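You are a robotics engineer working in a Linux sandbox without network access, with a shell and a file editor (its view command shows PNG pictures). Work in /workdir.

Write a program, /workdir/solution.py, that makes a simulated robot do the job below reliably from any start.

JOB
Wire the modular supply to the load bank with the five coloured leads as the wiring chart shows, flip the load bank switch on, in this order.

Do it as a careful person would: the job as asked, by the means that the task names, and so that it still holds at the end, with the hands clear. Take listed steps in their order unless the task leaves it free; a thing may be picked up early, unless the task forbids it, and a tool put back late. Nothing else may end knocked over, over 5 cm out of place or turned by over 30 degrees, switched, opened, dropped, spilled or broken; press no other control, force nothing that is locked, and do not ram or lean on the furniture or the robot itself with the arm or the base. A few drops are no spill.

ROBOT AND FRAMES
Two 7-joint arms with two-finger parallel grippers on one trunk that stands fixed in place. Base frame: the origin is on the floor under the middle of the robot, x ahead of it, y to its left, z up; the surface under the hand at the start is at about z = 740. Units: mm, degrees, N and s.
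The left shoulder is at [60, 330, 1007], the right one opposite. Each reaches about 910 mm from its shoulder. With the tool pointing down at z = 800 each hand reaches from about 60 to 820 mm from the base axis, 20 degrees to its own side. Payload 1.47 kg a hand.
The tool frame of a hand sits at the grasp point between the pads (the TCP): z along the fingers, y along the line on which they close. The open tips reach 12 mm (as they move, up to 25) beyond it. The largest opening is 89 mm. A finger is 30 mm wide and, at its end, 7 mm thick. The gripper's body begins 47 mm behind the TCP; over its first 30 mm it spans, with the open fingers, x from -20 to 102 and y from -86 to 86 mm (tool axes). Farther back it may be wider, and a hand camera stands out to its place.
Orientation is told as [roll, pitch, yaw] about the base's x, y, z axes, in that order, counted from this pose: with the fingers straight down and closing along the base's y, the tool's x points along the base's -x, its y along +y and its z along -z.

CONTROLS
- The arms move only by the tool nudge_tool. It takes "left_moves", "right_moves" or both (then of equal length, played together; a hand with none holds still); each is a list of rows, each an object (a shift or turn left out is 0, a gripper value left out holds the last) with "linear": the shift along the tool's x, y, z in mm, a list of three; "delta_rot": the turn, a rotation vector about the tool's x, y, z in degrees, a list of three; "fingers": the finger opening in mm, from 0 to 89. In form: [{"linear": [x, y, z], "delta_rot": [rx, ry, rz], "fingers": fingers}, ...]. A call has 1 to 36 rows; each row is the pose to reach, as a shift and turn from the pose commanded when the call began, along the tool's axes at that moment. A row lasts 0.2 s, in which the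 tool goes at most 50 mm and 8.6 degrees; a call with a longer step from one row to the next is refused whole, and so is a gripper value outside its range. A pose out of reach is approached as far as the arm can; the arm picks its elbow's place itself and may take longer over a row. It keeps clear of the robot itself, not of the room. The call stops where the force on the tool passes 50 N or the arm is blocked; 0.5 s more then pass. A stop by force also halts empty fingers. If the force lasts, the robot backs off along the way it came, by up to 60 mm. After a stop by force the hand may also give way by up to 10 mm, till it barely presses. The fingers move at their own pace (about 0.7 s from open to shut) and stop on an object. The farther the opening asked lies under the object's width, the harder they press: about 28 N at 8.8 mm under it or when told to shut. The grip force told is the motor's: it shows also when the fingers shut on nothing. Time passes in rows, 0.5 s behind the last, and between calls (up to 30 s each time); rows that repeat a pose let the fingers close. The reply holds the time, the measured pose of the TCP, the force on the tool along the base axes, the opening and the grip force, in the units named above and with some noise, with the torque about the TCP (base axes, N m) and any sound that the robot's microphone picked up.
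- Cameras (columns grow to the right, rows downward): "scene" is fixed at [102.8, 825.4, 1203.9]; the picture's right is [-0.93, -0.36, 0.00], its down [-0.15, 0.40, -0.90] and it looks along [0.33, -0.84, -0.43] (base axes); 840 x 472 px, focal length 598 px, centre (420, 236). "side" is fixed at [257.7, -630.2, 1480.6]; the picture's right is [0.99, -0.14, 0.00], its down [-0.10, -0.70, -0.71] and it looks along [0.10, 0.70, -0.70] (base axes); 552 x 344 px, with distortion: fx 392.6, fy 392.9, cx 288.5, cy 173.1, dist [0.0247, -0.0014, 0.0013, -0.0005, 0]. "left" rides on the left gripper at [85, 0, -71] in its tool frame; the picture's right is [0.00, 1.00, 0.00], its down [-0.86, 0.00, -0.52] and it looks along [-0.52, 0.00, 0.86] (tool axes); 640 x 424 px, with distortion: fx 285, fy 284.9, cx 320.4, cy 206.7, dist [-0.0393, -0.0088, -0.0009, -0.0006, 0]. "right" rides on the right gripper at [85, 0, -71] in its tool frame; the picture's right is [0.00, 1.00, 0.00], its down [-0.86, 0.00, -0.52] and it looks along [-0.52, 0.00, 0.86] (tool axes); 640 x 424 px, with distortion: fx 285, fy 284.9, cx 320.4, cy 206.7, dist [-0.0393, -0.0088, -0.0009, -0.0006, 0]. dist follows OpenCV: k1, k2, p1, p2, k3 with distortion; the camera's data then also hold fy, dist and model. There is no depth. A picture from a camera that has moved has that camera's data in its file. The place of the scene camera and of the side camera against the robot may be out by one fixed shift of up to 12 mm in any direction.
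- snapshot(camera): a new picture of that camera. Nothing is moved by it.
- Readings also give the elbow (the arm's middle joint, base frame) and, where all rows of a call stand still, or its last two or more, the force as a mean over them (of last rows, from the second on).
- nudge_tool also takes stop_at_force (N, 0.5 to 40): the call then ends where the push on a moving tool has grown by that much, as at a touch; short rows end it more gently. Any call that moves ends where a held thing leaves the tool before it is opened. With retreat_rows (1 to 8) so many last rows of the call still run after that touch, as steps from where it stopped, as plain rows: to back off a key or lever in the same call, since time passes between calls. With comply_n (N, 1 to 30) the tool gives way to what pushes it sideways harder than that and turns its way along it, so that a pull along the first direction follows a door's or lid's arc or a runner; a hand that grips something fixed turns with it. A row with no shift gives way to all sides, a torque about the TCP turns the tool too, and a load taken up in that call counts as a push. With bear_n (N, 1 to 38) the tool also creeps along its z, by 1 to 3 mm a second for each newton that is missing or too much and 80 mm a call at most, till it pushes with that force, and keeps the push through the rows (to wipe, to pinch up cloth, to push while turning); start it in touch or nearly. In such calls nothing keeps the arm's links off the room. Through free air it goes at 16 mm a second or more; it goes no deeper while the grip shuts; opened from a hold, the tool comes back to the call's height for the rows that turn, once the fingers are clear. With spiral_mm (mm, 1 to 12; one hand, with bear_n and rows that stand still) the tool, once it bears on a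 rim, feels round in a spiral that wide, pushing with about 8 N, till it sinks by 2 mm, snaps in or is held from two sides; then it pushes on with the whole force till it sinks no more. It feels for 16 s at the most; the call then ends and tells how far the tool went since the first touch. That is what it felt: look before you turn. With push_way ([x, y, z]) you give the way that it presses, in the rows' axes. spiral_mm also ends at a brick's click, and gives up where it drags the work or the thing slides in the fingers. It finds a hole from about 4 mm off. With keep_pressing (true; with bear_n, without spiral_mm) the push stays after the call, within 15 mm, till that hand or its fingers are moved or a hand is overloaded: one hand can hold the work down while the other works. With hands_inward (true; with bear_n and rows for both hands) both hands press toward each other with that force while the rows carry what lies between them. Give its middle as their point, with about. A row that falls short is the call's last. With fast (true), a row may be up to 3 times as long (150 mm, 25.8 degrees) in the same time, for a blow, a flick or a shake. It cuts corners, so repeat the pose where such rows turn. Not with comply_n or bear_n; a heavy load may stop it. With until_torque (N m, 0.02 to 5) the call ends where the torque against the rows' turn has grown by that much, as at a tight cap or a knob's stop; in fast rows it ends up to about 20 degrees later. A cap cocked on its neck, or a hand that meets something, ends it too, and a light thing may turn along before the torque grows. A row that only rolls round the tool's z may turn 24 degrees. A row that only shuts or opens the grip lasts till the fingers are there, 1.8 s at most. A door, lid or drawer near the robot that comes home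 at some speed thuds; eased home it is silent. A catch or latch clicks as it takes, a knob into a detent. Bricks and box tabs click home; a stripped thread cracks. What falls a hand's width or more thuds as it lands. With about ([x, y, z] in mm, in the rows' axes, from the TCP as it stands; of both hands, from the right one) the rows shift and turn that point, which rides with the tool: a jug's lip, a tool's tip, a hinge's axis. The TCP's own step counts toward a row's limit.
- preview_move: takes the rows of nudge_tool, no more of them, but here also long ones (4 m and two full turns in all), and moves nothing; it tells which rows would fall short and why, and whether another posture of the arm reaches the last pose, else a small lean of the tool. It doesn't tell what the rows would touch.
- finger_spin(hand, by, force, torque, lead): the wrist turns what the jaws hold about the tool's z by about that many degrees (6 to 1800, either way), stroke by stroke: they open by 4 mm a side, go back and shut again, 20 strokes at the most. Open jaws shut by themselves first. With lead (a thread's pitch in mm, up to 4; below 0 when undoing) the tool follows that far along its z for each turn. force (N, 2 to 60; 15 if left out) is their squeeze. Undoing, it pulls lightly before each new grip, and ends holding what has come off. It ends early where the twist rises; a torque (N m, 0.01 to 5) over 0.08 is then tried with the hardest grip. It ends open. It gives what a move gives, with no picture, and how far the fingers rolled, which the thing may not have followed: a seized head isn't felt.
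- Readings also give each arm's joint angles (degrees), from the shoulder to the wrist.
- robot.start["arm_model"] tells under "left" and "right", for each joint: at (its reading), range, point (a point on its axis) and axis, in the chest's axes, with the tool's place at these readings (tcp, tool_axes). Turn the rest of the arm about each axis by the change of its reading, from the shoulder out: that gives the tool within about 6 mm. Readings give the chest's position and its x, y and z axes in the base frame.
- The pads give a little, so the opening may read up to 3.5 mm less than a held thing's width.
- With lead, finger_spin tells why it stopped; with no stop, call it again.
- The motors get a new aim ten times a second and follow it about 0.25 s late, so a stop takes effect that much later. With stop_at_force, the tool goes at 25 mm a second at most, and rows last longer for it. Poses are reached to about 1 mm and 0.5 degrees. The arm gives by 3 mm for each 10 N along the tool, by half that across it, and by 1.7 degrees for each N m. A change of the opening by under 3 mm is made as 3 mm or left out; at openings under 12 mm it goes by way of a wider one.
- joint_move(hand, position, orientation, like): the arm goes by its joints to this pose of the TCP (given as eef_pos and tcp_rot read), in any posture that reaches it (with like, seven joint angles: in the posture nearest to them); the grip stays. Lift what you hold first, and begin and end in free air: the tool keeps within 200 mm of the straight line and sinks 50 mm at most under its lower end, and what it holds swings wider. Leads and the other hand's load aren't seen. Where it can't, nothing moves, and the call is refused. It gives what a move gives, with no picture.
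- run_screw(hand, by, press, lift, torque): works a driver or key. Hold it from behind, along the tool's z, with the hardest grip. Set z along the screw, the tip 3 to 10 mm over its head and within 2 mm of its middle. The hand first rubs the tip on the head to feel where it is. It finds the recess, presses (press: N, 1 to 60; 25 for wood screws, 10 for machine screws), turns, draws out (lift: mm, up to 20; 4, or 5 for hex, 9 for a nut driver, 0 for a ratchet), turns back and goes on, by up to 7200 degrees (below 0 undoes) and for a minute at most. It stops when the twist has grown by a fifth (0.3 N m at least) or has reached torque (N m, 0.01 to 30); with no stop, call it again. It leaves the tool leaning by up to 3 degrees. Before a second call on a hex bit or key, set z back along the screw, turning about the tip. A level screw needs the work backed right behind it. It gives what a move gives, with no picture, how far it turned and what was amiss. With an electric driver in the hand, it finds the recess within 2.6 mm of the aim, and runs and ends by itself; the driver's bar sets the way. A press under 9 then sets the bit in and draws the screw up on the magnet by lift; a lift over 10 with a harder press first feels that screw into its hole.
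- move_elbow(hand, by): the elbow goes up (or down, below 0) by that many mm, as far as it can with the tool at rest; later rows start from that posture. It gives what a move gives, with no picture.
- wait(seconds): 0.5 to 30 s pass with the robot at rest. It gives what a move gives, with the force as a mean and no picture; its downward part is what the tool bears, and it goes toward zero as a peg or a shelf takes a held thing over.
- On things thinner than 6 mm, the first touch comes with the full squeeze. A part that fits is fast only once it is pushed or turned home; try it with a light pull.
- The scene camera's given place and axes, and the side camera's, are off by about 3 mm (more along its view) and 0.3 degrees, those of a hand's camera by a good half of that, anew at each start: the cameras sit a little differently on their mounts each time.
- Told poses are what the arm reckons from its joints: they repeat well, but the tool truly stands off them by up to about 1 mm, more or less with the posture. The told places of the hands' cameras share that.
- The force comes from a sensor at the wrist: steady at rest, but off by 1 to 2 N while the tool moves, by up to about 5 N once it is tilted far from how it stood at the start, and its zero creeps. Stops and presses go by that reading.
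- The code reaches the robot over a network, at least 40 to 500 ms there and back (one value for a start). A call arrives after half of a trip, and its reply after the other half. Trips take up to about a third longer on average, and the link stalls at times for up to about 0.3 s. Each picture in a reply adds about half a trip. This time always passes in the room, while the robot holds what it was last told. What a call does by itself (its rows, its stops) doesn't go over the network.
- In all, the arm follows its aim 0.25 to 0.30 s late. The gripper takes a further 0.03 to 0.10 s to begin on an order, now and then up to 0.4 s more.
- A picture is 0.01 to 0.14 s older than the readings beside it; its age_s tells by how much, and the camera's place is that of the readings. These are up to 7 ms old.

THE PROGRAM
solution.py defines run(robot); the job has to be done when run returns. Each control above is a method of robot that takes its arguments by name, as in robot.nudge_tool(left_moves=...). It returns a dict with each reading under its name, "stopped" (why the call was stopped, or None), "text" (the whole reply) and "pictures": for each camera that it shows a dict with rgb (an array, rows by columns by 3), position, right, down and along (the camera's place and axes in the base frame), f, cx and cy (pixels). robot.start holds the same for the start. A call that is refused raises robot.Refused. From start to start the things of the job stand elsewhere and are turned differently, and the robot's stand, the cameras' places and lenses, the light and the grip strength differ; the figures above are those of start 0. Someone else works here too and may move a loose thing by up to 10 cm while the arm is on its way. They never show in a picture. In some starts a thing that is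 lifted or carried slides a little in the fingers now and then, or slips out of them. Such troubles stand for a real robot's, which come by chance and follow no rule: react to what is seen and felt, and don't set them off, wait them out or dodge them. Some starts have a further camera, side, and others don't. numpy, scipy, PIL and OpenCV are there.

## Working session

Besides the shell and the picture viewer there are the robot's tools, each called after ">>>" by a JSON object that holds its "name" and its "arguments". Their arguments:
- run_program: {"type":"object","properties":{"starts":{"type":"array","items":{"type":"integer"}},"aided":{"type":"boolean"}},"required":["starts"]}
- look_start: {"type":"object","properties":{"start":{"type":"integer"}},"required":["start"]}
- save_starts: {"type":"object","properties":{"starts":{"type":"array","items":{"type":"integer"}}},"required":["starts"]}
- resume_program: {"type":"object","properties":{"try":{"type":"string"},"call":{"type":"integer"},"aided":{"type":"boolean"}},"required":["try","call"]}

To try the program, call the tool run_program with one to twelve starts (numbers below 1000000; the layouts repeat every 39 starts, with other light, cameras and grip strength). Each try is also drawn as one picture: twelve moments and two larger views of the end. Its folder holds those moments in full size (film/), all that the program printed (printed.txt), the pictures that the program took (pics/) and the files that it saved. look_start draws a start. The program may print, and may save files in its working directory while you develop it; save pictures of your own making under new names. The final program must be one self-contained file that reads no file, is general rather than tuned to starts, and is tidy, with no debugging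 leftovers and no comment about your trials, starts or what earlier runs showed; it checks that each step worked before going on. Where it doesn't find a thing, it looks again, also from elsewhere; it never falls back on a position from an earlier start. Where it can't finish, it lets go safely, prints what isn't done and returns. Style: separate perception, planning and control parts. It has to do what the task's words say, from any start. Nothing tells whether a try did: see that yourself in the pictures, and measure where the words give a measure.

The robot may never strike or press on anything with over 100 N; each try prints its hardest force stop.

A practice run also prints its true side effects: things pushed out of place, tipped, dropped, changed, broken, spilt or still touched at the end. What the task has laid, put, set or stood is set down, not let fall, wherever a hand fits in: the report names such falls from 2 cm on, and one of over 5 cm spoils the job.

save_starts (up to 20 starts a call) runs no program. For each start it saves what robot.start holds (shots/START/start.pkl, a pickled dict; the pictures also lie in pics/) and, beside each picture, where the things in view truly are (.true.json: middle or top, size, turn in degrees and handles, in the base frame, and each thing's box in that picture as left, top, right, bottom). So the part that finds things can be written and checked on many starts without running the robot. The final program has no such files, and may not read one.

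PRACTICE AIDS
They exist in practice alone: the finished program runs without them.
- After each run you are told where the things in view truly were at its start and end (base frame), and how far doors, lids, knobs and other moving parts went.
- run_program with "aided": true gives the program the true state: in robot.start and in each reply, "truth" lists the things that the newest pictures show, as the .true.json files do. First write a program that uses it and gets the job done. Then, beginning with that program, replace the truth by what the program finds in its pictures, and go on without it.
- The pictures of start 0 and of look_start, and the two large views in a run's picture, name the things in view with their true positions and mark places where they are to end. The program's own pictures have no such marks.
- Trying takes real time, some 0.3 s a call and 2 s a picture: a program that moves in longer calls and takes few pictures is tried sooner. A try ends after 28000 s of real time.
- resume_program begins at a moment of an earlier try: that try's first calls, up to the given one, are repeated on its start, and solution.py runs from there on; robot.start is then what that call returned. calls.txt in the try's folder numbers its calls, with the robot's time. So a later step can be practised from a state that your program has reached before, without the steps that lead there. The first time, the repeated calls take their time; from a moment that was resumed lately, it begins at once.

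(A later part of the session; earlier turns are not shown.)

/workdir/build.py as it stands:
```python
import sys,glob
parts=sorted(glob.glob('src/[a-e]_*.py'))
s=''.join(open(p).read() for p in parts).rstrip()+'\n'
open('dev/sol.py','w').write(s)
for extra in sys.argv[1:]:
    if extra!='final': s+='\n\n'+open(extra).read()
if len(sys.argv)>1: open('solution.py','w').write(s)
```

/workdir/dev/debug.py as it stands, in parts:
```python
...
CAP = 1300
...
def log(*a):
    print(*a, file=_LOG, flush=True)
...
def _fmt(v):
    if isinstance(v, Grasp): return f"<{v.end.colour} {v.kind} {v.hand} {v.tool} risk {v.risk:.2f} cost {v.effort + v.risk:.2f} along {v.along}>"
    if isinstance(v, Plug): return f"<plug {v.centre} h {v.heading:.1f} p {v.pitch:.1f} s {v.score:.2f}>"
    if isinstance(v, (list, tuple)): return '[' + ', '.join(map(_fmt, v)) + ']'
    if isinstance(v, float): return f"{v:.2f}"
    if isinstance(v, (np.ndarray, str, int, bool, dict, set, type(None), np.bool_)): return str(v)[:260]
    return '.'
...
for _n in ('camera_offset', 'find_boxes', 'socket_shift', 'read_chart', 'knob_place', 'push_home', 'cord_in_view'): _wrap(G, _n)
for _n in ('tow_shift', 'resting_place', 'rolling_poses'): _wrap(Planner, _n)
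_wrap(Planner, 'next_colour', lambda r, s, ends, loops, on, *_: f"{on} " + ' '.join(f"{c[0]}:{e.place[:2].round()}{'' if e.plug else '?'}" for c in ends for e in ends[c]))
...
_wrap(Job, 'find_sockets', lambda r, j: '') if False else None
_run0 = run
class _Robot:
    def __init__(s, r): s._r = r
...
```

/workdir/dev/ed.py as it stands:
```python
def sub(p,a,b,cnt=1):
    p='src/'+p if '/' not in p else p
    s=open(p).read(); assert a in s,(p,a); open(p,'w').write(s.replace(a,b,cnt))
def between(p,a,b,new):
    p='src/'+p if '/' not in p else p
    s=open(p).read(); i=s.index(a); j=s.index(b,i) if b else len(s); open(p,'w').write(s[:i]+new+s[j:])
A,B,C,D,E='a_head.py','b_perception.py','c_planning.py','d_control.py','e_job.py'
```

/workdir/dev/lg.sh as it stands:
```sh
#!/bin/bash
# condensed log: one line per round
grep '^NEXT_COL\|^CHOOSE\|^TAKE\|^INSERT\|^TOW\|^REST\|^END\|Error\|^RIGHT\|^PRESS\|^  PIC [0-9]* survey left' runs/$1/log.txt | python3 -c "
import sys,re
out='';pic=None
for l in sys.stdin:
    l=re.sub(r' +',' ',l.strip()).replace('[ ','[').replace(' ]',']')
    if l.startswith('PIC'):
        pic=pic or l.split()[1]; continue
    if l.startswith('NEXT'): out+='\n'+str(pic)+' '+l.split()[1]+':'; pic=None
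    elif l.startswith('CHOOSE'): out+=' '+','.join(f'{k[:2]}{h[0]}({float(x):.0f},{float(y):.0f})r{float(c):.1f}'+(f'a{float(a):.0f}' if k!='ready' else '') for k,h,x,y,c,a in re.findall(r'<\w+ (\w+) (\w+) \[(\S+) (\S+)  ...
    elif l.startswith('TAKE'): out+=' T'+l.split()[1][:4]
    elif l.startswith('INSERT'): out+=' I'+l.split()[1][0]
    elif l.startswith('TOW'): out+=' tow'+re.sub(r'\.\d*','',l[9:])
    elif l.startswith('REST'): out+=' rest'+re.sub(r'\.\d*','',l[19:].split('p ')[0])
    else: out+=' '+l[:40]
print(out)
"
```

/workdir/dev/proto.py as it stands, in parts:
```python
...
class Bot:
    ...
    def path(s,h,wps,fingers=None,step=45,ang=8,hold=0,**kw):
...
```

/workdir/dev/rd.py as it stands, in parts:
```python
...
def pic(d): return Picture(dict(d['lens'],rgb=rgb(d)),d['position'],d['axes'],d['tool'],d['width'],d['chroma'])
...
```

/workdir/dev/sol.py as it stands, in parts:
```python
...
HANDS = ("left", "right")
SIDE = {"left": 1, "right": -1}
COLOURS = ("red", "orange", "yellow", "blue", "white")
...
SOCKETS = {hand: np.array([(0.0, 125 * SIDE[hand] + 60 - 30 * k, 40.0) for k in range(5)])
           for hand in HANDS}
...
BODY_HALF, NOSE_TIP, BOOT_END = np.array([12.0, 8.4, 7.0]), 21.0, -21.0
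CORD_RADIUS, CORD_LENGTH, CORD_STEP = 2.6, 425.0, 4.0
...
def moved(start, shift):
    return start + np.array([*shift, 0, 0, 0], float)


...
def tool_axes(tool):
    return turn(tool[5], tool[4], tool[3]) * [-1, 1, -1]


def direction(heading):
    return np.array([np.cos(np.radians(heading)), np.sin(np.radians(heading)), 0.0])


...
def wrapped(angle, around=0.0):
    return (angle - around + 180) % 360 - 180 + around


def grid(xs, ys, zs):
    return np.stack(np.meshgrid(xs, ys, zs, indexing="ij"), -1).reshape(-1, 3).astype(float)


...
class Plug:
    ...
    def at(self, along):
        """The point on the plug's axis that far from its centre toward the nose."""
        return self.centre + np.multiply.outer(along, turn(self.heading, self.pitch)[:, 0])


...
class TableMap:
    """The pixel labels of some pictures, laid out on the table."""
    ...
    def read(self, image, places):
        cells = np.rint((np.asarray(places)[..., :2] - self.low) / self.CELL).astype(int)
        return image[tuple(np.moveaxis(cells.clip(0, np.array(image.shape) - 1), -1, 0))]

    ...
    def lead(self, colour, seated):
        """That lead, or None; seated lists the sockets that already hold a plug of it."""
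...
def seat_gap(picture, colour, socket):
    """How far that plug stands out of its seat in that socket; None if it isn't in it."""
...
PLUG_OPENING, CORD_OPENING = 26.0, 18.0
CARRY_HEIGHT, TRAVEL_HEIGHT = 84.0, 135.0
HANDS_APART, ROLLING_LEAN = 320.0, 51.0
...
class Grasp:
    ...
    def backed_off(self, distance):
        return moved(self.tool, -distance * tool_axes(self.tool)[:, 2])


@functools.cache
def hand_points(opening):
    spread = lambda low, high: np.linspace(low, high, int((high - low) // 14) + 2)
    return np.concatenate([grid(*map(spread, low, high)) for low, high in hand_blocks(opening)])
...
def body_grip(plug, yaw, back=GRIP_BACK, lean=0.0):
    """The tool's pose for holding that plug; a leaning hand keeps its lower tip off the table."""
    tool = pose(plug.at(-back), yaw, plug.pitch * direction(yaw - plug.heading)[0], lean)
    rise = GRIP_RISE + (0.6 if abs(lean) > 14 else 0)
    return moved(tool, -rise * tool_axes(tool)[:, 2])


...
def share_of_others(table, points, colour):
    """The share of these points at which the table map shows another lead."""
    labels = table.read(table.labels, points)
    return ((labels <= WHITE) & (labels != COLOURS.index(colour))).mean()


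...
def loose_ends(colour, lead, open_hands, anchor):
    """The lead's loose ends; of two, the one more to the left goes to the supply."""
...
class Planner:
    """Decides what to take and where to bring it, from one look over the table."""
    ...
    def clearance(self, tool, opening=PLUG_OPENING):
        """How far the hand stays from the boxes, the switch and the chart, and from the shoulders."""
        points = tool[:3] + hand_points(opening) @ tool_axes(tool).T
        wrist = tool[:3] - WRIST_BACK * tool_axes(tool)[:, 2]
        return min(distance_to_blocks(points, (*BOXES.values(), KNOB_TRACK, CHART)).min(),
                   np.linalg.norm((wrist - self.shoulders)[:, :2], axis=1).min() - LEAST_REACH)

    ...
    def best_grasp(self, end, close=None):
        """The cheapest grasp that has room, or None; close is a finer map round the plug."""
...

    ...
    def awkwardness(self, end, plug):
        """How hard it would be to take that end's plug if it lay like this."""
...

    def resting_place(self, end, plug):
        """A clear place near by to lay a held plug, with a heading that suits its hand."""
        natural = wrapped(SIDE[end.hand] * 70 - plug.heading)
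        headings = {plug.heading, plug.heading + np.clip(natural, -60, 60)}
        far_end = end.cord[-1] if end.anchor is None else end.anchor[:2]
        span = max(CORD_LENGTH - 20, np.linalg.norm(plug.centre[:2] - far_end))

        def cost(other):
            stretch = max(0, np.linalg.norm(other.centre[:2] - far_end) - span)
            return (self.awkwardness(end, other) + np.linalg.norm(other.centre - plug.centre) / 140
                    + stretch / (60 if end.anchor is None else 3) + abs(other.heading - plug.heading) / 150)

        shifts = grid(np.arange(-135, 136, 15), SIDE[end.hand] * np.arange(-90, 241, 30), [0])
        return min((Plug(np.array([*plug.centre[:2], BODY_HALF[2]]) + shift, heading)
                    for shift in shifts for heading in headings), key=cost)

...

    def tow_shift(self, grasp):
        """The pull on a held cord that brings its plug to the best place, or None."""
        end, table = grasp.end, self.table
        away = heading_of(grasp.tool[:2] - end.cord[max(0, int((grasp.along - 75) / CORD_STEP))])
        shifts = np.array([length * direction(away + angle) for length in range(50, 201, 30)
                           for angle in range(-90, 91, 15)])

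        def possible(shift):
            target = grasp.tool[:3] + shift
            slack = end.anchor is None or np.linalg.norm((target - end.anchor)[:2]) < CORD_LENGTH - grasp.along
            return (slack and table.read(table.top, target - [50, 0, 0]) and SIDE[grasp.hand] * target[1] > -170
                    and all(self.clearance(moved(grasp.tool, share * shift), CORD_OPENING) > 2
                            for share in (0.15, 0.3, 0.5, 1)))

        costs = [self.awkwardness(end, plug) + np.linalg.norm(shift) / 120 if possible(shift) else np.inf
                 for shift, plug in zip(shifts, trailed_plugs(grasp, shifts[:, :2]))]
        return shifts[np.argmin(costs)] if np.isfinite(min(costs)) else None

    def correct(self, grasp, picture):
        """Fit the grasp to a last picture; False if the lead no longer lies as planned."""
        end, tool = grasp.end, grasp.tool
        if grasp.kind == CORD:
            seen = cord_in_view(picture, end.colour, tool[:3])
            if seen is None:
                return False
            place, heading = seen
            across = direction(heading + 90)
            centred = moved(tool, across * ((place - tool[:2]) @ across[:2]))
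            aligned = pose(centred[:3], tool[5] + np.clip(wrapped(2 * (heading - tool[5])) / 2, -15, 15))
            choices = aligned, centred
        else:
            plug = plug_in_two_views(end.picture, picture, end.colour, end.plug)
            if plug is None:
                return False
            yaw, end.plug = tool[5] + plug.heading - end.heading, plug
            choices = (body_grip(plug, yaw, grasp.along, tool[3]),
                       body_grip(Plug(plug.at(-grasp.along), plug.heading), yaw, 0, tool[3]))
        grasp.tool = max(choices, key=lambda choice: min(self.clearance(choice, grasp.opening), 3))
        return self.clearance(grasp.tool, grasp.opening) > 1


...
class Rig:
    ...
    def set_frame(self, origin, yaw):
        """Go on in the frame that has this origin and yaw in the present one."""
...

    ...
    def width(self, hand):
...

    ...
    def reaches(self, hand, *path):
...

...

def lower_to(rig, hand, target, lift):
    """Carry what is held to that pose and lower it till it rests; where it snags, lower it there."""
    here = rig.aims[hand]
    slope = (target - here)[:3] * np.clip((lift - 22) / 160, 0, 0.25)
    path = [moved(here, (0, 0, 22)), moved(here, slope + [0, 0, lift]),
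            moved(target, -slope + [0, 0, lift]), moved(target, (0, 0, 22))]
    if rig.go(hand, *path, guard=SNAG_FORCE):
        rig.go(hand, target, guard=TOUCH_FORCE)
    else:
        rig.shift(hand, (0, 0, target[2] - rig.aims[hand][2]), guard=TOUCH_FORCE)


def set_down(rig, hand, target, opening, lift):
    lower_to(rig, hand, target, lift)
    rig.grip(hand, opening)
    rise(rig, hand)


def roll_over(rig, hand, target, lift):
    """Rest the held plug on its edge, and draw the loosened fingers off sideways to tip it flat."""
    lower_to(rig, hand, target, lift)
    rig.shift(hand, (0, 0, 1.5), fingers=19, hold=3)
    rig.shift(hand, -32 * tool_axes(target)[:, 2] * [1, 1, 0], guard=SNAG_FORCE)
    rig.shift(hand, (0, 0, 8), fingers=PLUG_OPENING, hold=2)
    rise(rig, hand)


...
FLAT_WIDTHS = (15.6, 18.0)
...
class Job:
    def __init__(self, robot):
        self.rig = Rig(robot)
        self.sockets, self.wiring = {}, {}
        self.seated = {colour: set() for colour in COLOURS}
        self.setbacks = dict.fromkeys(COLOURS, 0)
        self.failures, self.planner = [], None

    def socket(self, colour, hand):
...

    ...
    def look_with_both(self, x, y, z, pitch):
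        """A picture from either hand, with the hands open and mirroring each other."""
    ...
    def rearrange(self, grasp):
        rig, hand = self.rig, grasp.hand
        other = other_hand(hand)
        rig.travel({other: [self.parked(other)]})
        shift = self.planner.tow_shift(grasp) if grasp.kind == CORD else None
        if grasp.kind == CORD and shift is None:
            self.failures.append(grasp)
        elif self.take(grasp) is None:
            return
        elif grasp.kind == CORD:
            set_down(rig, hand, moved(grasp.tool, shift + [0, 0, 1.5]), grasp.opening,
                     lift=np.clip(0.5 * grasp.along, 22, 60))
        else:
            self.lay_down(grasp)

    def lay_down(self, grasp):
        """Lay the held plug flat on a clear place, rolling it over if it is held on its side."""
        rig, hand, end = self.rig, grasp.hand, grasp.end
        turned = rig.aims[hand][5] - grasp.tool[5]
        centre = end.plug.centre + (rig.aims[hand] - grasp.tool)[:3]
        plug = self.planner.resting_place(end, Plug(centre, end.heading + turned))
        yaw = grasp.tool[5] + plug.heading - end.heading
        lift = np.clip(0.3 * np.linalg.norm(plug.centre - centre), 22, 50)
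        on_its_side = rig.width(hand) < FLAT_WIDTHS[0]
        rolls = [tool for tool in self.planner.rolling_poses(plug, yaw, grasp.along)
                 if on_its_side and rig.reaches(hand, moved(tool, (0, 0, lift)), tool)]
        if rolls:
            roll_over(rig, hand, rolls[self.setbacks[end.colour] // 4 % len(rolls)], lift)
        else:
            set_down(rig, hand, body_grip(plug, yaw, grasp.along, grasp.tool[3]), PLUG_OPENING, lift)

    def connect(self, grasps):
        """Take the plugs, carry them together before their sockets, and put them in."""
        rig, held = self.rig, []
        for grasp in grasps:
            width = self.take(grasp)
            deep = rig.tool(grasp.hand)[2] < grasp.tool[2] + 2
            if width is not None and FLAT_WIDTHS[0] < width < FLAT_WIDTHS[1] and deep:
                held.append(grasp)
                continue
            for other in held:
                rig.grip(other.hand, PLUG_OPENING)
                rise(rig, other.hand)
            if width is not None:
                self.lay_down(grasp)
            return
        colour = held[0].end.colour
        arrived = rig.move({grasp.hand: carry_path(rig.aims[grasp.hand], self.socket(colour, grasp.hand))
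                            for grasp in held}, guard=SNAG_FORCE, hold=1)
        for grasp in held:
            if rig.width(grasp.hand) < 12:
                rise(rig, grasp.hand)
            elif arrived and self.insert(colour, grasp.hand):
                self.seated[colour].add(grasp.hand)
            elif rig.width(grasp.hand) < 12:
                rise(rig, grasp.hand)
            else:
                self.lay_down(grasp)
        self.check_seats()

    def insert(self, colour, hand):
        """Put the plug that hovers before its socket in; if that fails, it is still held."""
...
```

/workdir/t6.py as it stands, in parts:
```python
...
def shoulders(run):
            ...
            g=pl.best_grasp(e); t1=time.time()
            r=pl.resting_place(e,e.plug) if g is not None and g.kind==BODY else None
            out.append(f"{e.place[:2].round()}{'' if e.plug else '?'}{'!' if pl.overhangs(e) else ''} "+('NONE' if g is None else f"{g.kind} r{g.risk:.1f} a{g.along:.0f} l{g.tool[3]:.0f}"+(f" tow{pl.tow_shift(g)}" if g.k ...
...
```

View /workdir/v/a.png

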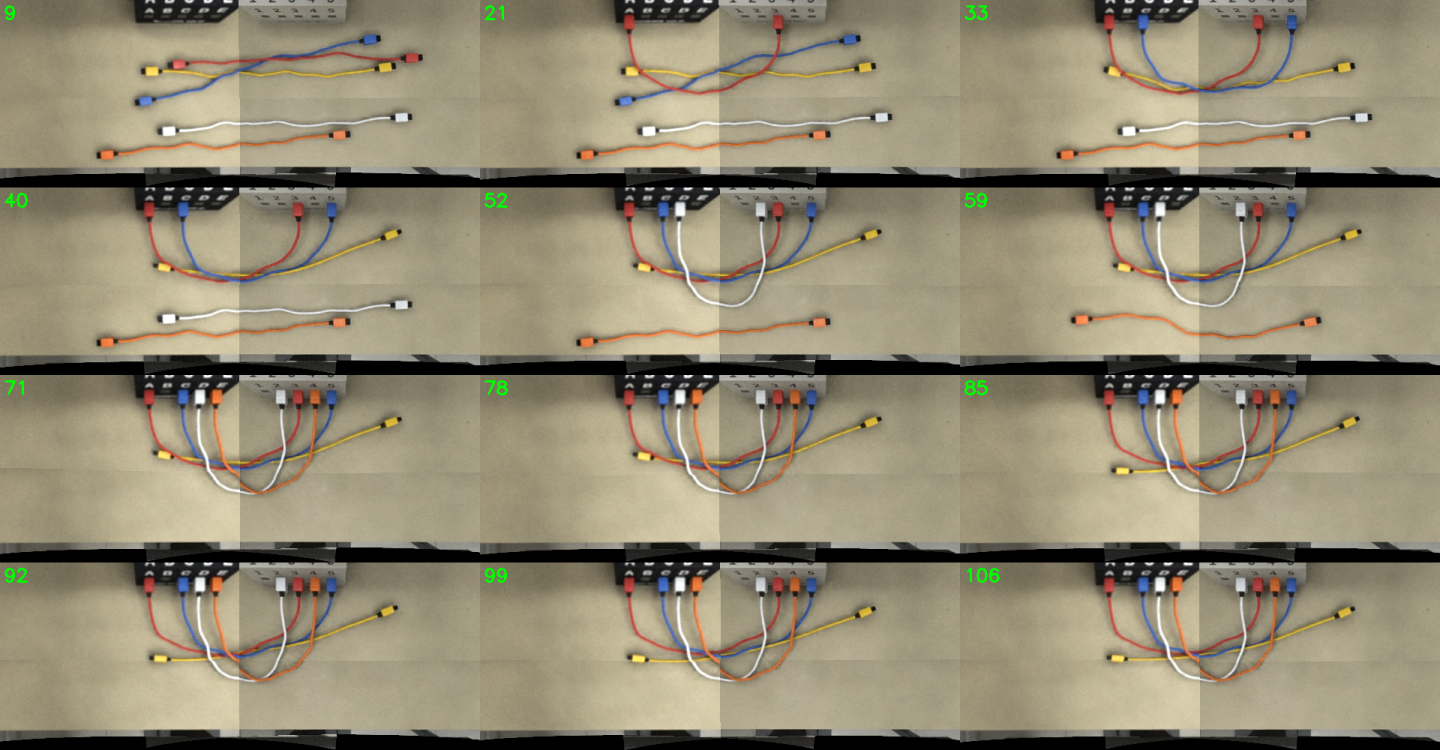

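```bash
cd /workdir && sed -n '/PIC 71 survey/,/PIC 99 survey/p' runs/015_start21/log.txt | grep -v "survey\|POSTURE\|NEXT_\|choose_gr" | cut -c1-200 | sed 's/ J4.*E \[[^]]*\]//' ; grep -c roll_over runs/015_start21/log.txt; grep ROLLING runs/015_start21/log.txt | sed -n '4,12p'; grep "roll_over" runs/015_start21/log.txt | awk 'NR%3==1' | cut -c1-90 | head -20
```

```text
PLUG_IN_VIEW [<plug [-112.7  154.9    7. ] h 78.0 p 0.0 s 0.61>, .] TRUE [-113.1  155.2    9. ] h 169.0 tilt 89 z [740.0, 758.0]
PLUG_IN_VIEW [<plug [ -52.2 -298.6    7. ] h 288.5 p 0.0 s 0.80>, .] TRUE [ -50.1 -298.8    8. ] h 26.0 tilt 90 z [740.0, 757.0]
CHOOSE_GRASPS [<yellow ready left [-114.1  148.    32.     0.     0.    78. ] risk 2.62 cost 2.62 along 7.0>, <yellow ready right [ -54.4 -291.9   32.     0.     0.   -71.5] risk 0.00 cost 0.00 along 
    mv 331.5 take left [-114.1  148.    87.     0.     0.    78. ] err [-0.7 -0.3 -0.8  0.  -0.1  0. ] F [ 0.2 -0.3  0. ] w 25.6 g 0.0  
  PIC 77 take left
CORRECT True <plug [-112.8  155.2    8.1] h 77.2 p -4.5 s 0.53> TRUE [-113.1  155.2    9. ] h 169.0 tilt 89 z [740.0, 758.0]
    mv 332.9 take left [-115.5  143.5   72.4    0.    -4.5   77.2] err [-0.8 -0.7 -0.8  0.   0.1  0.2] F [-0.5 -0.5  0.4] w 25.6 g 0.0  
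    mv 335.4 close_on left [-114.8  146.5   32.5    0.    -4.5   77.2] err [ 1.1 -0.   5.2 -0.3  0.   0.2] F [0.4 0.4 0.1] w 26.0 g 0.5  stopped in row 2 (left 
    mv 336.6 grip left [-113.7  146.5   37.7   -0.3   -4.5   77.5] err [ 0.2 -0.2  0.2  0.   0.   0. ] F [0.1 0.3 0.2] w 26.0 g 0.4  
    mv 338.1 rise left [-114.3  144.2  135.     0.     0.    77.5] err [ 0.2 -0.5  0.4  0.1 -0.2 -0.1] F [ 0.  -0.7 -0.3] w 25.6 g 0.0  
TAKE None <yellow ready left [-114.8  146.5   32.5    0.    -4.5   77.2] risk 2.62 cost 2.62 along 7.0>
PLUG_IN_VIEW [<plug [-114.9  155.1    7. ] h 78.0 p 0.0 s 0.78>, .] TRUE [-116.1  155.2    8. ] h 246.0 tilt 90 z [740.0, 757.0]
PLUG_IN_VIEW [<plug [ -52.4 -298.6    7. ] h 289.0 p 0.0 s 0.81>, .] TRUE [ -50.1 -298.8    9. ] h 24.0 tilt 90 z [740.0, 757.0]
CHOOSE_GRASPS [<yellow ready left [-116.3  148.2   32.     0.     0.    78. ] risk 0.53 cost 0.53 along 7.0>, <yellow ready right [ -54.7 -291.9   32.     0.     0.   -71. ] risk 0.00 cost 0.00 along 
    mv 348.4 take left [-116.3  148.2   87.     0.     0.    78. ] err [-0.  -0.5 -0.5  0.1  0.1 -0.1] F [ 0.1 -0.2 -0.2] w 25.6 g 0.1  
  PIC 84 take left
CORRECT True <plug [-115.2  155.1    9. ] h 76.9 p 0.0 s 0.70> TRUE [-116.1  155.2    8. ] h 246.0 tilt 90 z [740.0, 757.0]
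    mv 349.5 take left [-116.8  148.2   74.     0.     0.    76.9] err [-0.  -0.2 -0.1  0.   0.1  0.1] F [ 0.5 -0.4  0.1] w 25.6 g 0.0  
    mv 352.0 close_on left [-116.8  148.2   34.     0.     0.    76.9] err [ 1.1 -0.3  1.  -0.3  0.   0.1] F [2.2 0.7 1.7] w 26.0 g 1.2  
    mv 353.0 trim left [-117.9  148.6   33.     0.     0.    76.9] err [ 0.7  0.   0.2 -0.2  0.   0.1] F [2.4 0.3 1.7] w 26.0 g 1.0  
    mv 354.5 grip left [-117.9  148.6   33.     0.     0.    76.9] err [ 0.1 -0.7  0.5 -0.2  0.   0.1] F [0.3 0.2 2.3] w 14.0 g 27.9  
TAKE 14.00 <yellow ready left [-116.8  148.2   34.     0.     0.    76.9] risk 0.53 cost 0.53 along 7.0>
RESTING_PLACE <plug [-146.3  155.4    7. ] h 76.9 p 0.0 s 0.00> 
ROLLING_POSES [] 
    mv 357.9 lower_to left [-147.9  148.6   54.     0.     0.    76.9] err [ 0.1 -0.6  0.  -0.2  0.   0. ] F [ 0.4 -0.3 -0.4] w 14.0 g 28.1  
    mv 359.8 lower_to left [-147.9  148.6   32.     0.     0.    76.9] err [ 0.3 -0.1  1.4 -0.2  0.   0.1] F [-0.1 -0.3  0.3] w 14.0 g 28.4  stopped in row 1 (l
    mv 361.5 grip left [-147.7  148.5   33.4   -0.2    0.    77. ] err [0. 0. 0. 0. 0. 0.] F [ 0.3 -0.7 -0.1] w 26.0 g 0.1  
    mv 362.9 rise left [-147.8  148.5  135.     0.     0.    77. ] err [-0.3 -0.2 -0.4  0.   0.  -0.1] F [0.1 0.1 0. ] w 26.0 g 0.0  
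PLUG_IN_VIEW [<plug [-144.9  158.2    7. ] h 86.0 p 0.0 s 0.81>, .] TRUE [-145.1  158.2    9. ] h 177.0 tilt 88 z [740.0, 758.0]
PLUG_IN_VIEW [<plug [ -52.4 -294.9    7. ] h 292.5 p 0.0 s 0.81>, .] TRUE [ -50.1 -295.8    8. ] h 17.0 tilt 90 z [740.0, 757.0]
CHOOSE_GRASPS [<yellow ready left [-145.4  151.2   32.     0.     0.    86. ] risk 0.00 cost 0.00 along 7.0>, <yellow ready right [ -55.1 -288.5   32.     0.     0.   -67.5] risk 0.00 cost 0.00 along 
    mv 373.5 take left [-145.4  151.2   87.     0.     0.    86. ] err [ 0.4 -0.8  0.2  0.2 -0.3 -0.1] F [ 0.1  0.1 -0.4] w 25.6 g 0.0  
  PIC 91 take left
CORRECT True <plug [-145.4  158.1    8.9] h 86.8 p 0.0 s 0.76> TRUE [-145.1  158.2    9. ] h 177.0 tilt 88 z [740.0, 758.0]
    mv 374.6 take left [-145.8  151.1   73.9    0.     0.    86.8] err [-0.3 -0.5 -0.4  0.2 -0.2 -0.3] F [-0.1 -0.5 -0.1] w 25.6 g 0.0  
    mv 377.0 close_on left [-145.8  151.1   33.9    0.     0.    86.8] err [ 0.4 -0.6  0.5  0.2 -0.2 -0.3] F [-0.5 -0.4  0.1] w 25.6 g 0.0  
    mv 378.1 trim left [-146.2  151.6   33.4    0.     0.    86.8] err [ 0.2 -0.3  0.   0.1 -0.2 -0.3] F [0.  0.1 0. ] w 25.6 g 0.1  
    mv 379.5 grip left [-146.2  151.6   33.4    0.     0.    86.8] err [ 0.2 -0.3  0.   0.1 -0.2 -0.3] F [0.1 0.  0.2] w 14.0 g 28.4  
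TAKE 14.00 <yellow ready left [-145.8  151.1   33.9    0.     0.    86.8] risk 0.00 cost 0.00 along 7.0>
RESTING_PLACE <plug [-145.8  158.6    7. ] h 70.0 p 0.0 s 0.00> 
ROLLING_POSES [] 
    mv 382.4 lower_to left [-148.2  152.1   54.     0.     0.    70. ] err [ 0.6 -0.3  0.   0.2  0.  -0.2] F [-0.2 -0.6 -0.4] w 14.0 g 28.4  
    mv 383.9 lower_to left [-148.2  152.1   32.     0.     0.    70. ] err [-0.1 -0.6  1.1  0.1 -0.1 -0.2] F [-0.3 -0.1  2.5] w 14.0 g 27.4  
    mv 385.4 grip left [-148.2  152.1   32.     0.     0.    70. ] err [ 0.  -0.7  0.1  0.1 -0.1 -0.2] F [-0.1 -0.6 -0.1] w 26.0 g 0.1  
    mv 386.8 rise left [-148.2  152.1  135.     0.     0.    70. ] err [ 0.3 -0.3 -0.4  0.1 -0.1 -0.2] F [ 0.  -0.6  0.1] w 26.0 g 0.0  
PLUG_IN_VIEW [<plug [-145.8  162.8    7. ] h 86.0 p 0.0 s 0.81>, .] TRUE [-146.1  162.2    9. ] h 174.0 tilt 88 z [740.0, 758.0]
PLUG_IN_VIEW [<plug [ -54.  -291.2    7. ] h 294.0 p 0.0 s 0.79>, .] TRUE [ -53.1 -291.8    8. ] h 9.0 tilt 90 z [740.0, 757.0]
CHOOSE_GRASPS [<yellow ready left [-146.3  155.8   32.     0.     0.    86. ] risk 0.00 cost 0.00 along 7.0>, <yellow ready right [ -56.8 -284.9   32.     0.     0.   -66. ] risk 0.00 cost 0.00 along 
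    mv 397.1 take left [-146.3  155.8   87.     0.     0.    86. ] err [-0.1 -0.5 -0.1  0.3  0.1 -0.4] F [ 0.  -0.4 -0.1] w 25.6 g 0.2  
  PIC 98 take left
CORRECT True <plug [-146.3  162.2    9.5] h 86.4 p 0.0 s 0.77> TRUE [-146.1  162.2    9. ] h 174.0 tilt 88 z [740.0, 758.0]
    mv 398.2 take left [-146.8  155.3   74.5    0.     0.    86.4] err [ 0.7 -0.9  0.1  0.3  0.2 -0.2] F [ 0.2 -0.4 -0.3] w 25.6 g 0.1  
    mv 400.6 close_on left [-146.8  155.3   34.5    0.     0.    86.4] err [ 0.1 -0.3 -0.4  0.3  0.2 -0.2] F [ 0.1 -0.3  0.2] w 25.6 g 0.1  
    mv 402.1 grip left [-146.8  155.3   34.5    0.     0.    86.4] err [ 0.2 -0.3 -0.3  0.3  0.2 -0.2] F [-0.1 -0.1  0.4] w 14.0 g 28.0  
TAKE 14.00 <yellow ready left [-146.8  155.3   34.5    0.     0.    86.4] risk 0.00 cost 0.00 along 7.0>
RESTING_PLACE <plug [-146.3  162.2    7. ] h 70.0 p 0.0 s 0.00> 
ROLLING_POSES [] 
    mv 404.9 lower_to left [-148.7  155.7   54.     0.     0.    70. ] err [ 0.3 -0.8  0.2  0.1  0.2  0.1] F [ 0.2 -0.3 -0.2] w 14.0 g 27.9  
    mv 406.7 lower_to left [-148.7  155.7   32.     0.     0.    70. ] err [-0.4  0.1  2.2  0.1  0.2  0.1] F [ 0.  -0.3  0.8] w 14.0 g 28.3  stopped in row 1 (l
    mv 408.2 grip left [-149.1  155.8   34.2    0.1    0.2   70.1] err [ 0.7 -0.8  0.1  0.   0.   0. ] F [-0.1 -0.5  0.2] w 26.0 g 0.0  
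    mv 409.6 rise left [-149.   155.9  135.     0.     0.    70.1] err [ 0.2 -0.9 -0.1  0.1  0.   0. ] F [-0.1 -0.6  0.2] w 26.0 g 0.0  
0
ROLLING_POSES [] 
ROLLING_POSES [] 
ROLLING_POSES [] 
ROLLING_POSES [] 
ROLLING_POSES [] 
ROLLING_POSES [] 
ROLLING_POSES [] 
ROLLING_POSES [] 
ROLLING_POSES [] 
```

```bash
cd /workdir && python3 - <<'EOF'
import sys; sys.path.insert(0,'dev')
from ed import *
between(C,'''    def resting_place(''','''    def tow_shift(''','''    def resting_places(self, end, plug):
        """Pairs (cost, plug): the ways to lay a held plug down, the clearest and nearest first."""
        turns = {np.clip(wrapped(heading - plug.heading), -60, 60)
                 for heading in (plug.heading, SIDE[end.hand] * 70, SIDE[end.hand] * 20)}
        far_end = end.cord[-1] if end.anchor is None else end.anchor[:2]
        span = max(CORD_LENGTH - 20, np.linalg.norm(plug.centre[:2] - far_end))

        def cost(other):
            stretch = max(0, np.linalg.norm(other.centre[:2] - far_end) - span)
            return (self.awkwardness(end, other) + np.linalg.norm(other.centre - plug.centre) / 140
                    + stretch / (60 if end.anchor is None else 3) + abs(other.heading - plug.heading) / 100)

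        shifts = grid(np.arange(-135, 136, 15), SIDE[end.hand] * np.arange(-90, 241, 30), [0])
        places = [Plug(np.array([*plug.centre[:2], BODY_HALF[2]]) + shift, plug.heading + angle)
                  for shift in shifts for angle in turns]
        return sorted(((cost(place), place) for place in places), key=lambda pair: pair[0])

    def laying_pose(self, grasp, plug):
        """Where the hand should lay that plug down, as it holds it."""
        tools = (grasp.holding(place, grasp.tool[3]) for _, place in self.resting_places(grasp.end, plug))
        return next((tool for tool in tools if self.clearance(tool) > 3), grasp.tool)

    def rolling_poses(self, grasp, plug, earlier_leans):
        """Poses that rest a plug, held on its side, so far over on its edge that it will fall flat.

        A twisted cord may undo a roll, so the way that was tried less often is preferred.
        """
        rolls = []
        for cost, place in self.resting_places(grasp.end, plug)[:300]:
            for lean in (-ROLLING_LEAN, ROLLING_LEAN):
                tool = grasp.holding(Plug(place.centre + [0, 0, 1], place.heading), lean)
                if self.clearance(tool) > 8:
                    low_part = tool[:3] + grid([-15, 0, 15], [0], np.arange(-70, 0, 4)) @ tool_axes(tool).T
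                    clutter = share_of_others(self.table, low_part, grasp.end.colour)
                    rolls.append((cost + 12 * clutter + 0.8 * earlier_leans.count(lean), tool))
        return [tool for _, tool in sorted(rolls, key=lambda pair: pair[0])]

''')
sub(C,'''        return moved(self.tool, -distance * tool_axes(self.tool)[:, 2])
''','''        return moved(self.tool, -distance * tool_axes(self.tool)[:, 2])

    def holding(self, plug, lean):
        """The tool's pose when the plug that this grasp holds lies like that."""
        return body_grip(plug, self.tool[5] + plug.heading - self.end.heading, self.along, lean)
''')
sub(C,'''            yaw, end.plug = tool[5] + plug.heading - end.heading, plug
            choices = (body_grip(plug, yaw, grasp.along, tool[3]),
                       body_grip(Plug(plug.at(-grasp.along), plug.heading), yaw, 0, tool[3]))
''','''            level = Plug(plug.at(-grasp.along) + grasp.along * direction(plug.heading), plug.heading)
            choices = grasp.holding(plug, tool[3]), grasp.holding(level, tool[3])
            end.plug = plug
''')
between(E,'''        turned = rig.aims''','''    def connect(''','''        change = rig.aims[hand] - grasp.tool
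        plug = Plug(end.place + change[:3], end.heading + change[5])
        if rig.width(hand) < FLAT_WIDTHS[0]:
            for tool in self.planner.rolling_poses(grasp, plug, self.rolls[end.colour])[:24:2]:
                if rig.reaches(hand, moved(tool, (0, 0, 50)), tool):
                    self.rolls[end.colour].append(tool[3])
                    roll_over(rig, hand, tool)
                    return
        set_down(rig, hand, self.planner.laying_pose(grasp, plug), PLUG_OPENING)

''')
sub(E,'''        self.failures, self.planner''','''        self.rolls = {colour: [] for colour in COLOURS}
        self.failures, self.planner''')
sub(E,'''            if width is not None:
                self.lay_down(grasp)
''','''            if width is not None:
                self.failures.append(grasp)
                self.lay_down(grasp)
''')
sub(E,'''            set_down(rig, hand, moved(grasp.tool, shift + [0, 0, 1.5]), grasp.opening,
                     lift=np.clip(0.5 * grasp.along, 22, 60))
''','''            set_down(rig, hand, moved(grasp.tool, shift + [0, 0, 1.5]), grasp.opening, min(0.5 * grasp.along, 60))
''')
sub(D,'''def lower_to(rig, hand, target, lift):
    """Carry what is held to that pose and lower it till it rests; where it snags, lower it there."""
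    here = rig.aims[hand]
''','''def lower_to(rig, hand, target, lift=None):
    """Carry what is held to that pose and lower it till it rests; where it snags, lower it there."""
    here = rig.aims[hand]
    lift = max(22, lift or min(0.3 * np.linalg.norm((target - here)[:2]), 50))
''')
sub(D,'def set_down(rig, hand, target, opening, lift)','def set_down(rig, hand, target, opening, lift=None)')
sub(D,'def roll_over(rig, hand, target, lift)','def roll_over(rig, hand, target)')
sub(D,'''    lower_to(rig, hand, target, lift)
    rig.shift(hand, (0, 0, 1.5)''','''    lower_to(rig, hand, target)
    rig.shift(hand, (0, 0, 1.5)''')
P='dev/debug.py'
sub(P,"('tow_shift', 'resting_place', 'rolling_poses')","('tow_shift', 'laying_pose', 'rolling_poses')")
sub(P,"', '.join(map(_fmt, v))","', '.join(map(_fmt, v[:3]))")
sub(P,"_run0 = run\n",'''_wire0 = Job.wire
def _wire(self):
    if self.rig.robot.start['clock'] > 1:
        pictures = self.look_with_both(-25, 125, TRAVEL_HEIGHT, 0)
        for c in COLOURS:
            for h in HANDS:
                gap = seat_gap(pictures[h], c, self.socket(c, h))
                if gap is not None and abs(gap) < 2: self.seated[c].add(h)
        global CAP; CAP = self.rig.reply['clock'] + RESUME_CAP
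    _wire0(self)
Job.wire = _wire
RESUME_CAP = 400
_run0 = run
''')
sub('dev/lg.sh',r"\|^REST\|",r"\|^REST\|^LAYING\|^ROLLING\|")
sub('dev/lg.sh',"    else: out+=' '+l[:40]","    elif l.startswith(('LAY','ROLL')): out+=' '+l[:3].lower()+str([round(float(x)) for x in re.findall(r'-?\\d+\\.\\d*',l)[:6]]).replace(' ','')\n    else: out+=' '+l[:40]")
sub('t6.py',"r=pl.resting_place(e,e.plug) if","r=pl.resting_places(e,e.plug)[0][1] if")
open('t9.py','w').write('''from t6 import *
run=sys.argv[1]; D=read(run); i=int(sys.argv[2]); c=sys.argv[3]
m=TableMap([pic(d) for d in D[i:i+4]]); pl=Planner(m,shoulders(run),[])
for e in loose_ends(c,m.lead(c,[]),list(HANDS),None):
    g=pl.best_grasp(e); t=time.time(); R=pl.rolling_poses(g,e.plug,[]); print(e.place,e.heading,len(R),np.array(R[:6]),time.time()-t, pl.rolling_poses(g,e.plug,[R[0][3]]*2)[0])
''')
EOF
python3 build.py dev/debug.py; python3 t9.py 015_start21 85 yellow; grep -n "" runs/015_start21/calls.txt | awk '$2>335 && $2<347' | head -12
```

```text
256:256 335.4 s nudge_tool
257:257 336.6 s nudge_tool
258:258 338.1 s nudge_tool
259:259 341.1 s nudge_tool
260:260 341.2 s snapshot
261:261 341.4 s snapshot
262:262 342.8 s nudge_tool
263:263 342.9 s snapshot
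264:264 343.1 s snapshot
265:265 346.6 s nudge_tool
266:266 346.7 s snapshotTraceback (most recent call last):
  File "<stdin>", line 110, in <module>
  File "/workdir/dev/ed.py", line 3, in sub
    s=open(p).read(); assert a in s,(p,a); open(p,'w').write(s.replace(a,b,cnt))
      ~~~~^^^
FileNotFoundError: [Errno 2] No such file or directory: 'src/t6.py'
python3.13: can't open file '/workdir/t9.py': [Errno 2] No such file or directory
```

```bash
cd /workdir && sed -i 's/r=pl.resting_place(e,e.plug) if/r=pl.resting_places(e,e.plug)[0][1] if/' t6.py && cat > t9.py <<'EOF'
from t6 import *
run=sys.argv[1]; D=read(run); i=int(sys.argv[2]); c=sys.argv[3]
m=TableMap([pic(d) for d in D[i:i+4]]); pl=Planner(m,shoulders(run),[])
for e in loose_ends(c,m.lead(c,[]),list(HANDS),None):
    g=pl.best_grasp(e); t=time.time(); R=pl.rolling_poses(g,e.plug,[]); print(e.place,e.heading,len(R),np.array(R[:6]),time.time()-t, pl.rolling_poses(g,e.plug,[R[0][3]]*2)[0])
EOF
python3 t9.py 015_start21 85 yellow
```

```text
[-145.6  156.     7. ] 85.5 227 [[-186.3  117.5   24.1   51.     0.    85.5]
 [-201.3  117.5   24.1   51.     0.    85.5]
 [-189.3  112.6   24.1   51.     0.    70. ]
 [-216.3  117.5   24.1   51.     0.    85.5]
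 [-201.3   87.5   24.1   51.     0.    85.5]
 [-186.3  147.5   24.1   51.     0.    85.5]] 0.6916089057922363 [-241.    60.6   24.1  -51.     0.    85.5]
[ -50.6 -295.2    7. ] 295.5 276 [[ -63.9 -311.6   24.1   51.     0.   -20. ]
 [ -41.5 -297.5   24.1   51.     0.   -64.5]
 [ -78.9 -311.6   24.1   51.     0.   -20. ]
 [ -48.9 -311.6   24.1   51.     0.   -20. ]
 [ -93.9 -311.6   24.1   51.     0.   -20. ]
 [ -63.9 -281.6   24.1   51.     0.   -20. ]] 0.7345190048217773 [-140.6 -280.4   24.1  -51.     0.   -64.5]
```

>>> {"name": "resume_program", "arguments": {"try": "015_start21", "call": 259, "aided": true}}

```text
start 21: the program ran to its end; ended at 364 s after 25 calls; force stops 0; side effects: none; picture: runs/016_start21/film.png
truly, at the start (base frame, mm): red supply lead middle [415.0, -68.0, 745.0]; red lead plug middle [404.0, 165.0, 747.0], turned 5.0 degrees; red lead plug middle [417.0, -301.0, 747.0], turned -178.0 degrees; yellow supply lead middle [387.0, -15.0, 743.0]; yellow lead plug middle [391.0, 218.0, 747.0], turned 0.0 degrees; yellow lead plug middle [398.0, -248.0, 747.0], turned -171.0 degrees; blue supply lead middle [397.0, 8.0, 744.0]; blue lead plug middle [331.0, 231.0, 747.0], turned 11.0 degrees; blue lead plug middle [453.0, -218.0, 747.0], turned -171.0 degrees; white supply lead middle [286.0, -47.0, 743.0]; white lead plug middle [272.0, 186.0, 747.0], turned 3.0 degrees; white lead plug middle [299.0, -280.0, 747.0], turned -177.0 degrees; orange supply lead middle [243.0, 74.0, 743.0]; orange lead plug middle [226.0, 306.0, 747.0], turned 5.0 degrees; orange lead plug middle [264.0, -159.0, 747.0], turned -175.0 degrees; load bank switch middle [528.0, -73.0, 833.0], slid to 0.0 (shut 0.0, open 24.0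)
truly, at the end (base frame, mm): red supply lead middle [384.0, 71.0, 761.0]; red lead plug middle [476.0, 225.0, 779.0], turned -90.0 degrees; red lead plug middle [476.0, -85.0, 780.0], turned -90.0 degrees; yellow supply lead middle [377.0, -35.0, 747.0]; yellow lead plug middle [371.0, 195.0, 748.0], turned 156.0 degrees; yellow lead plug middle [437.0, -259.0, 749.0], turned -66.0 degrees; blue supply lead middle [386.0, 15.0, 758.0]; blue lead plug middle [476.0, 165.0, 780.0], turned -89.0 degrees; blue lead plug middle [476.0, -144.0, 779.0], turned -91.0 degrees; white supply lead middle [361.0, 35.0, 761.0]; white lead plug middle [476.0, 135.0, 780.0], turned -91.0 degrees; white lead plug middle [476.0, -55.0, 780.0], turned -90.0 degrees; orange supply lead middle [364.0, -8.0, 762.0]; orange lead plug middle [476.0, 105.0, 780.0], turned -90.0 degrees; orange lead plug middle [476.0, -115.0, 780.0], turned -90.0 degrees; load bank switch middle [528.0, -73.0, 833.0], slid to 0.0 (shut 0.0, open 24.0)
truly, parts that move: load bank switch slides from 0 (shut) to 24 (open) mm: 0 at the start, 0 to 0 on the way, 0 at the end
Not done: the wiring chart couldn't be read. Leads not wired: red, orange, yellow, blue, white. The switch isn't seen to be on.
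```

```bash
cd /workdir && grep "CAMERA_OFF\|SOCKET_SH\|READ_CH\|^END" runs/015_start21/log.txt runs/016_start21/log.txt | cut -c1-200; cat > dev/mkresume.py <<'EOF'
import sys,re,subprocess; sys.path.insert(0,'dev')
from rd import *
run=sys.argv[1]; L=open(f'runs/{run}/log.txt').read().splitlines(); D=read(run)
vec=lambda l:list(map(float,re.findall(r'\[(.*?)\]',l)[-1].split()))
off=[vec(l) for l in L if l.startswith('CAMERA_OFF')]; sh=np.array([vec(l) for l in L if l.startswith('SOCKET_SH')][-2:])
org=vec([l for l in L if l.startswith('END')][0]); m=sh.mean(0); m[2]*=abs(m[2])>3
ch={d['cam']:[float(x) for x in d['chroma']] for d in D}
open('dev/resume.py','w').write(f'''
def _fb(self):
    rig = self.rig; rig.table_chroma = {{h: np.array(v) for h, v in {ch}.items()}}
    rig.camera_offsets = dict(zip(HANDS, np.array({off}))); rig.set_frame(np.array({org}), 0.0)
def _fs(self):
    self.sockets = {{h: SOCKETS[h] + s for h, s in zip(HANDS, np.array({(sh-m).tolist()}))}}
def _rw(self, labels):
    self.wiring = {{c: dict(zip(HANDS, v)) for c, v in {{'red':(0,2),'yellow':(1,0),'blue':(2,4),'white':(3,1),'orange':(4,3)}}.items()}}
Job.find_bench, Job.find_sockets, Job.read_wiring = _fb, _fs, _rw
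''')
subprocess.run('python3 build.py dev/debug.py dev/resume.py',shell=True)
EOF
python3 dev/mkresume.py 015_start21; cat dev/resume.py | head -8
```

```text
runs/015_start21/log.txt:CAMERA_OFFSET [ 2.5 -0.9 -2.9] 
runs/015_start21/log.txt:CAMERA_OFFSET [ 0.9  0.2 -0.8] 
runs/015_start21/log.txt:SOCKET_SHIFT [-4.4 -0.9  0.8] 
runs/015_start21/log.txt:SOCKET_SHIFT [-3.4 -1.5 -0.1] 
runs/015_start21/log.txt:READ_CHART {'red': {'left': 0, 'right': 2}, 'yellow': {'left': 1, 'right': 0}, 'blue': {'left': 2, 'right': 4}, 'white': {'left': 3, 'right': 1}, 'orange': {'left': 4, 'right'
runs/015_start21/log.txt:END 1324.6 real 1370.6362297534943 cpu 63.704458503 origin [487.1  39.8 740. ] 0.0
runs/016_start21/log.txt:CAMERA_OFFSET [ 2.6 -0.3 -3.4] 
runs/016_start21/log.txt:CAMERA_OFFSET [ 0.6  0.1 -0.7] 
runs/016_start21/log.txt:SOCKET_SHIFT [-19.4  -1.    2.3] 
runs/016_start21/log.txt:SOCKET_SHIFT None 
runs/016_start21/log.txt:SOCKET_SHIFT [-19.5  -1.1   2.2] 
runs/016_start21/log.txt:SOCKET_SHIFT [-30.4   0.2   2.2] 
runs/016_start21/log.txt:READ_CHART None 
runs/016_start21/log.txt:READ_CHART None 
runs/016_start21/log.txt:READ_CHART None 
runs/016_start21/log.txt:END 364.4 real 23.738775491714478 cpu 2.167466829 origin [472.1  41.8 740. ] -5.512382141283936

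def _fb(self):
    rig = self.rig; rig.table_chroma = {h: np.array(v) for h, v in {'left': [0.05533647537231445, -0.20475053787231445], 'right': [0.04210686683654785, -0.17957568168640137]}.items()}
    rig.camera_offsets = dict(zip(HANDS, np.array([[2.5, -0.9, -2.9], [0.9, 0.2, -0.8]]))); rig.set_frame(np.array([487.1, 39.8, 740.0]), 0.0)
def _fs(self):
    self.sockets = {h: SOCKETS[h] + s for h, s in zip(HANDS, np.array([[-0.5, 0.29999999999999993, 0.8], [0.5000000000000004, -0.30000000000000004, -0.1]]))}
def _rw(self, labels):
    self.wiring = {c: dict(zip(HANDS, v)) for c, v in {'red':(0,2),'yellow':(1,0),'blue':(2,4),'white':(3,1),'orange':(4,3)}.items()}
```

>>> {"name": "resume_program", "arguments": {"try": "015_start21", "call": 259, "aided": true}}

```text
start 21: the program ran to its end; ended at 463 s after 95 calls; force stops 0; side effects: none; picture: runs/017_start21/film.png
truly, at the start (base frame, mm): red supply lead middle [415.0, -68.0, 745.0]; red lead plug middle [404.0, 165.0, 747.0], turned 5.0 degrees; red lead plug middle [417.0, -301.0, 747.0], turned -178.0 degrees; yellow supply lead middle [387.0, -15.0, 743.0]; yellow lead plug middle [391.0, 218.0, 747.0], turned 0.0 degrees; yellow lead plug middle [398.0, -248.0, 747.0], turned -171.0 degrees; blue supply lead middle [397.0, 8.0, 744.0]; blue lead plug middle [331.0, 231.0, 747.0], turned 11.0 degrees; blue lead plug middle [453.0, -218.0, 747.0], turned -171.0 degrees; white supply lead middle [286.0, -47.0, 743.0]; white lead plug middle [272.0, 186.0, 747.0], turned 3.0 degrees; white lead plug middle [299.0, -280.0, 747.0], turned -177.0 degrees; orange supply lead middle [243.0, 74.0, 743.0]; orange lead plug middle [226.0, 306.0, 747.0], turned 5.0 degrees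; orange lead plug middle [264.0, -159.0, 747.0], turned -175.0 degrees; load bank switch middle [528.0, -73.0, 833.0], slid to 0.0 (shut 0.0, open 24.0)
truly, at the end (base frame, mm): red supply lead middle [385.0, 73.0, 758.0]; red lead plug middle [476.0, 225.0, 779.0], turned -89.0 degrees; red lead plug middle [476.0, -85.0, 780.0], turned -90.0 degrees; yellow supply lead middle [365.0, 88.0, 763.0]; yellow lead plug middle [476.0, 195.0, 780.0], turned -90.0 degrees; yellow lead plug middle [476.0, -25.0, 780.0], turned -90.0 degrees; blue supply lead middle [385.0, 9.0, 755.0]; blue lead plug middle [476.0, 165.0, 780.0], turned -89.0 degrees; blue lead plug middle [476.0, -144.0, 779.0], turned -91.0 degrees; white supply lead middle [362.0, 33.0, 760.0]; white lead plug middle [476.0, 135.0, 780.0], turned -90.0 degrees; white lead plug middle [476.0, -55.0, 780.0], turned -90.0 degrees; orange supply lead middle [364.0, -8.0, 762.0]; orange lead plug middle [476.0, 105.0, 780.0], turned -90.0 degrees; orange lead plug middle [476.0, -115.0, 780.0], turned -90.0 degrees; load bank switch middle [528.0, -97.0, 833.0], slid to 24.0 (shut 0.0, open 24.0)
truly, parts that move: load bank switch slides from 0 (shut) to 24 (open) mm: 0 at the start, 0 to 24 on the way, 24 at the end
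```

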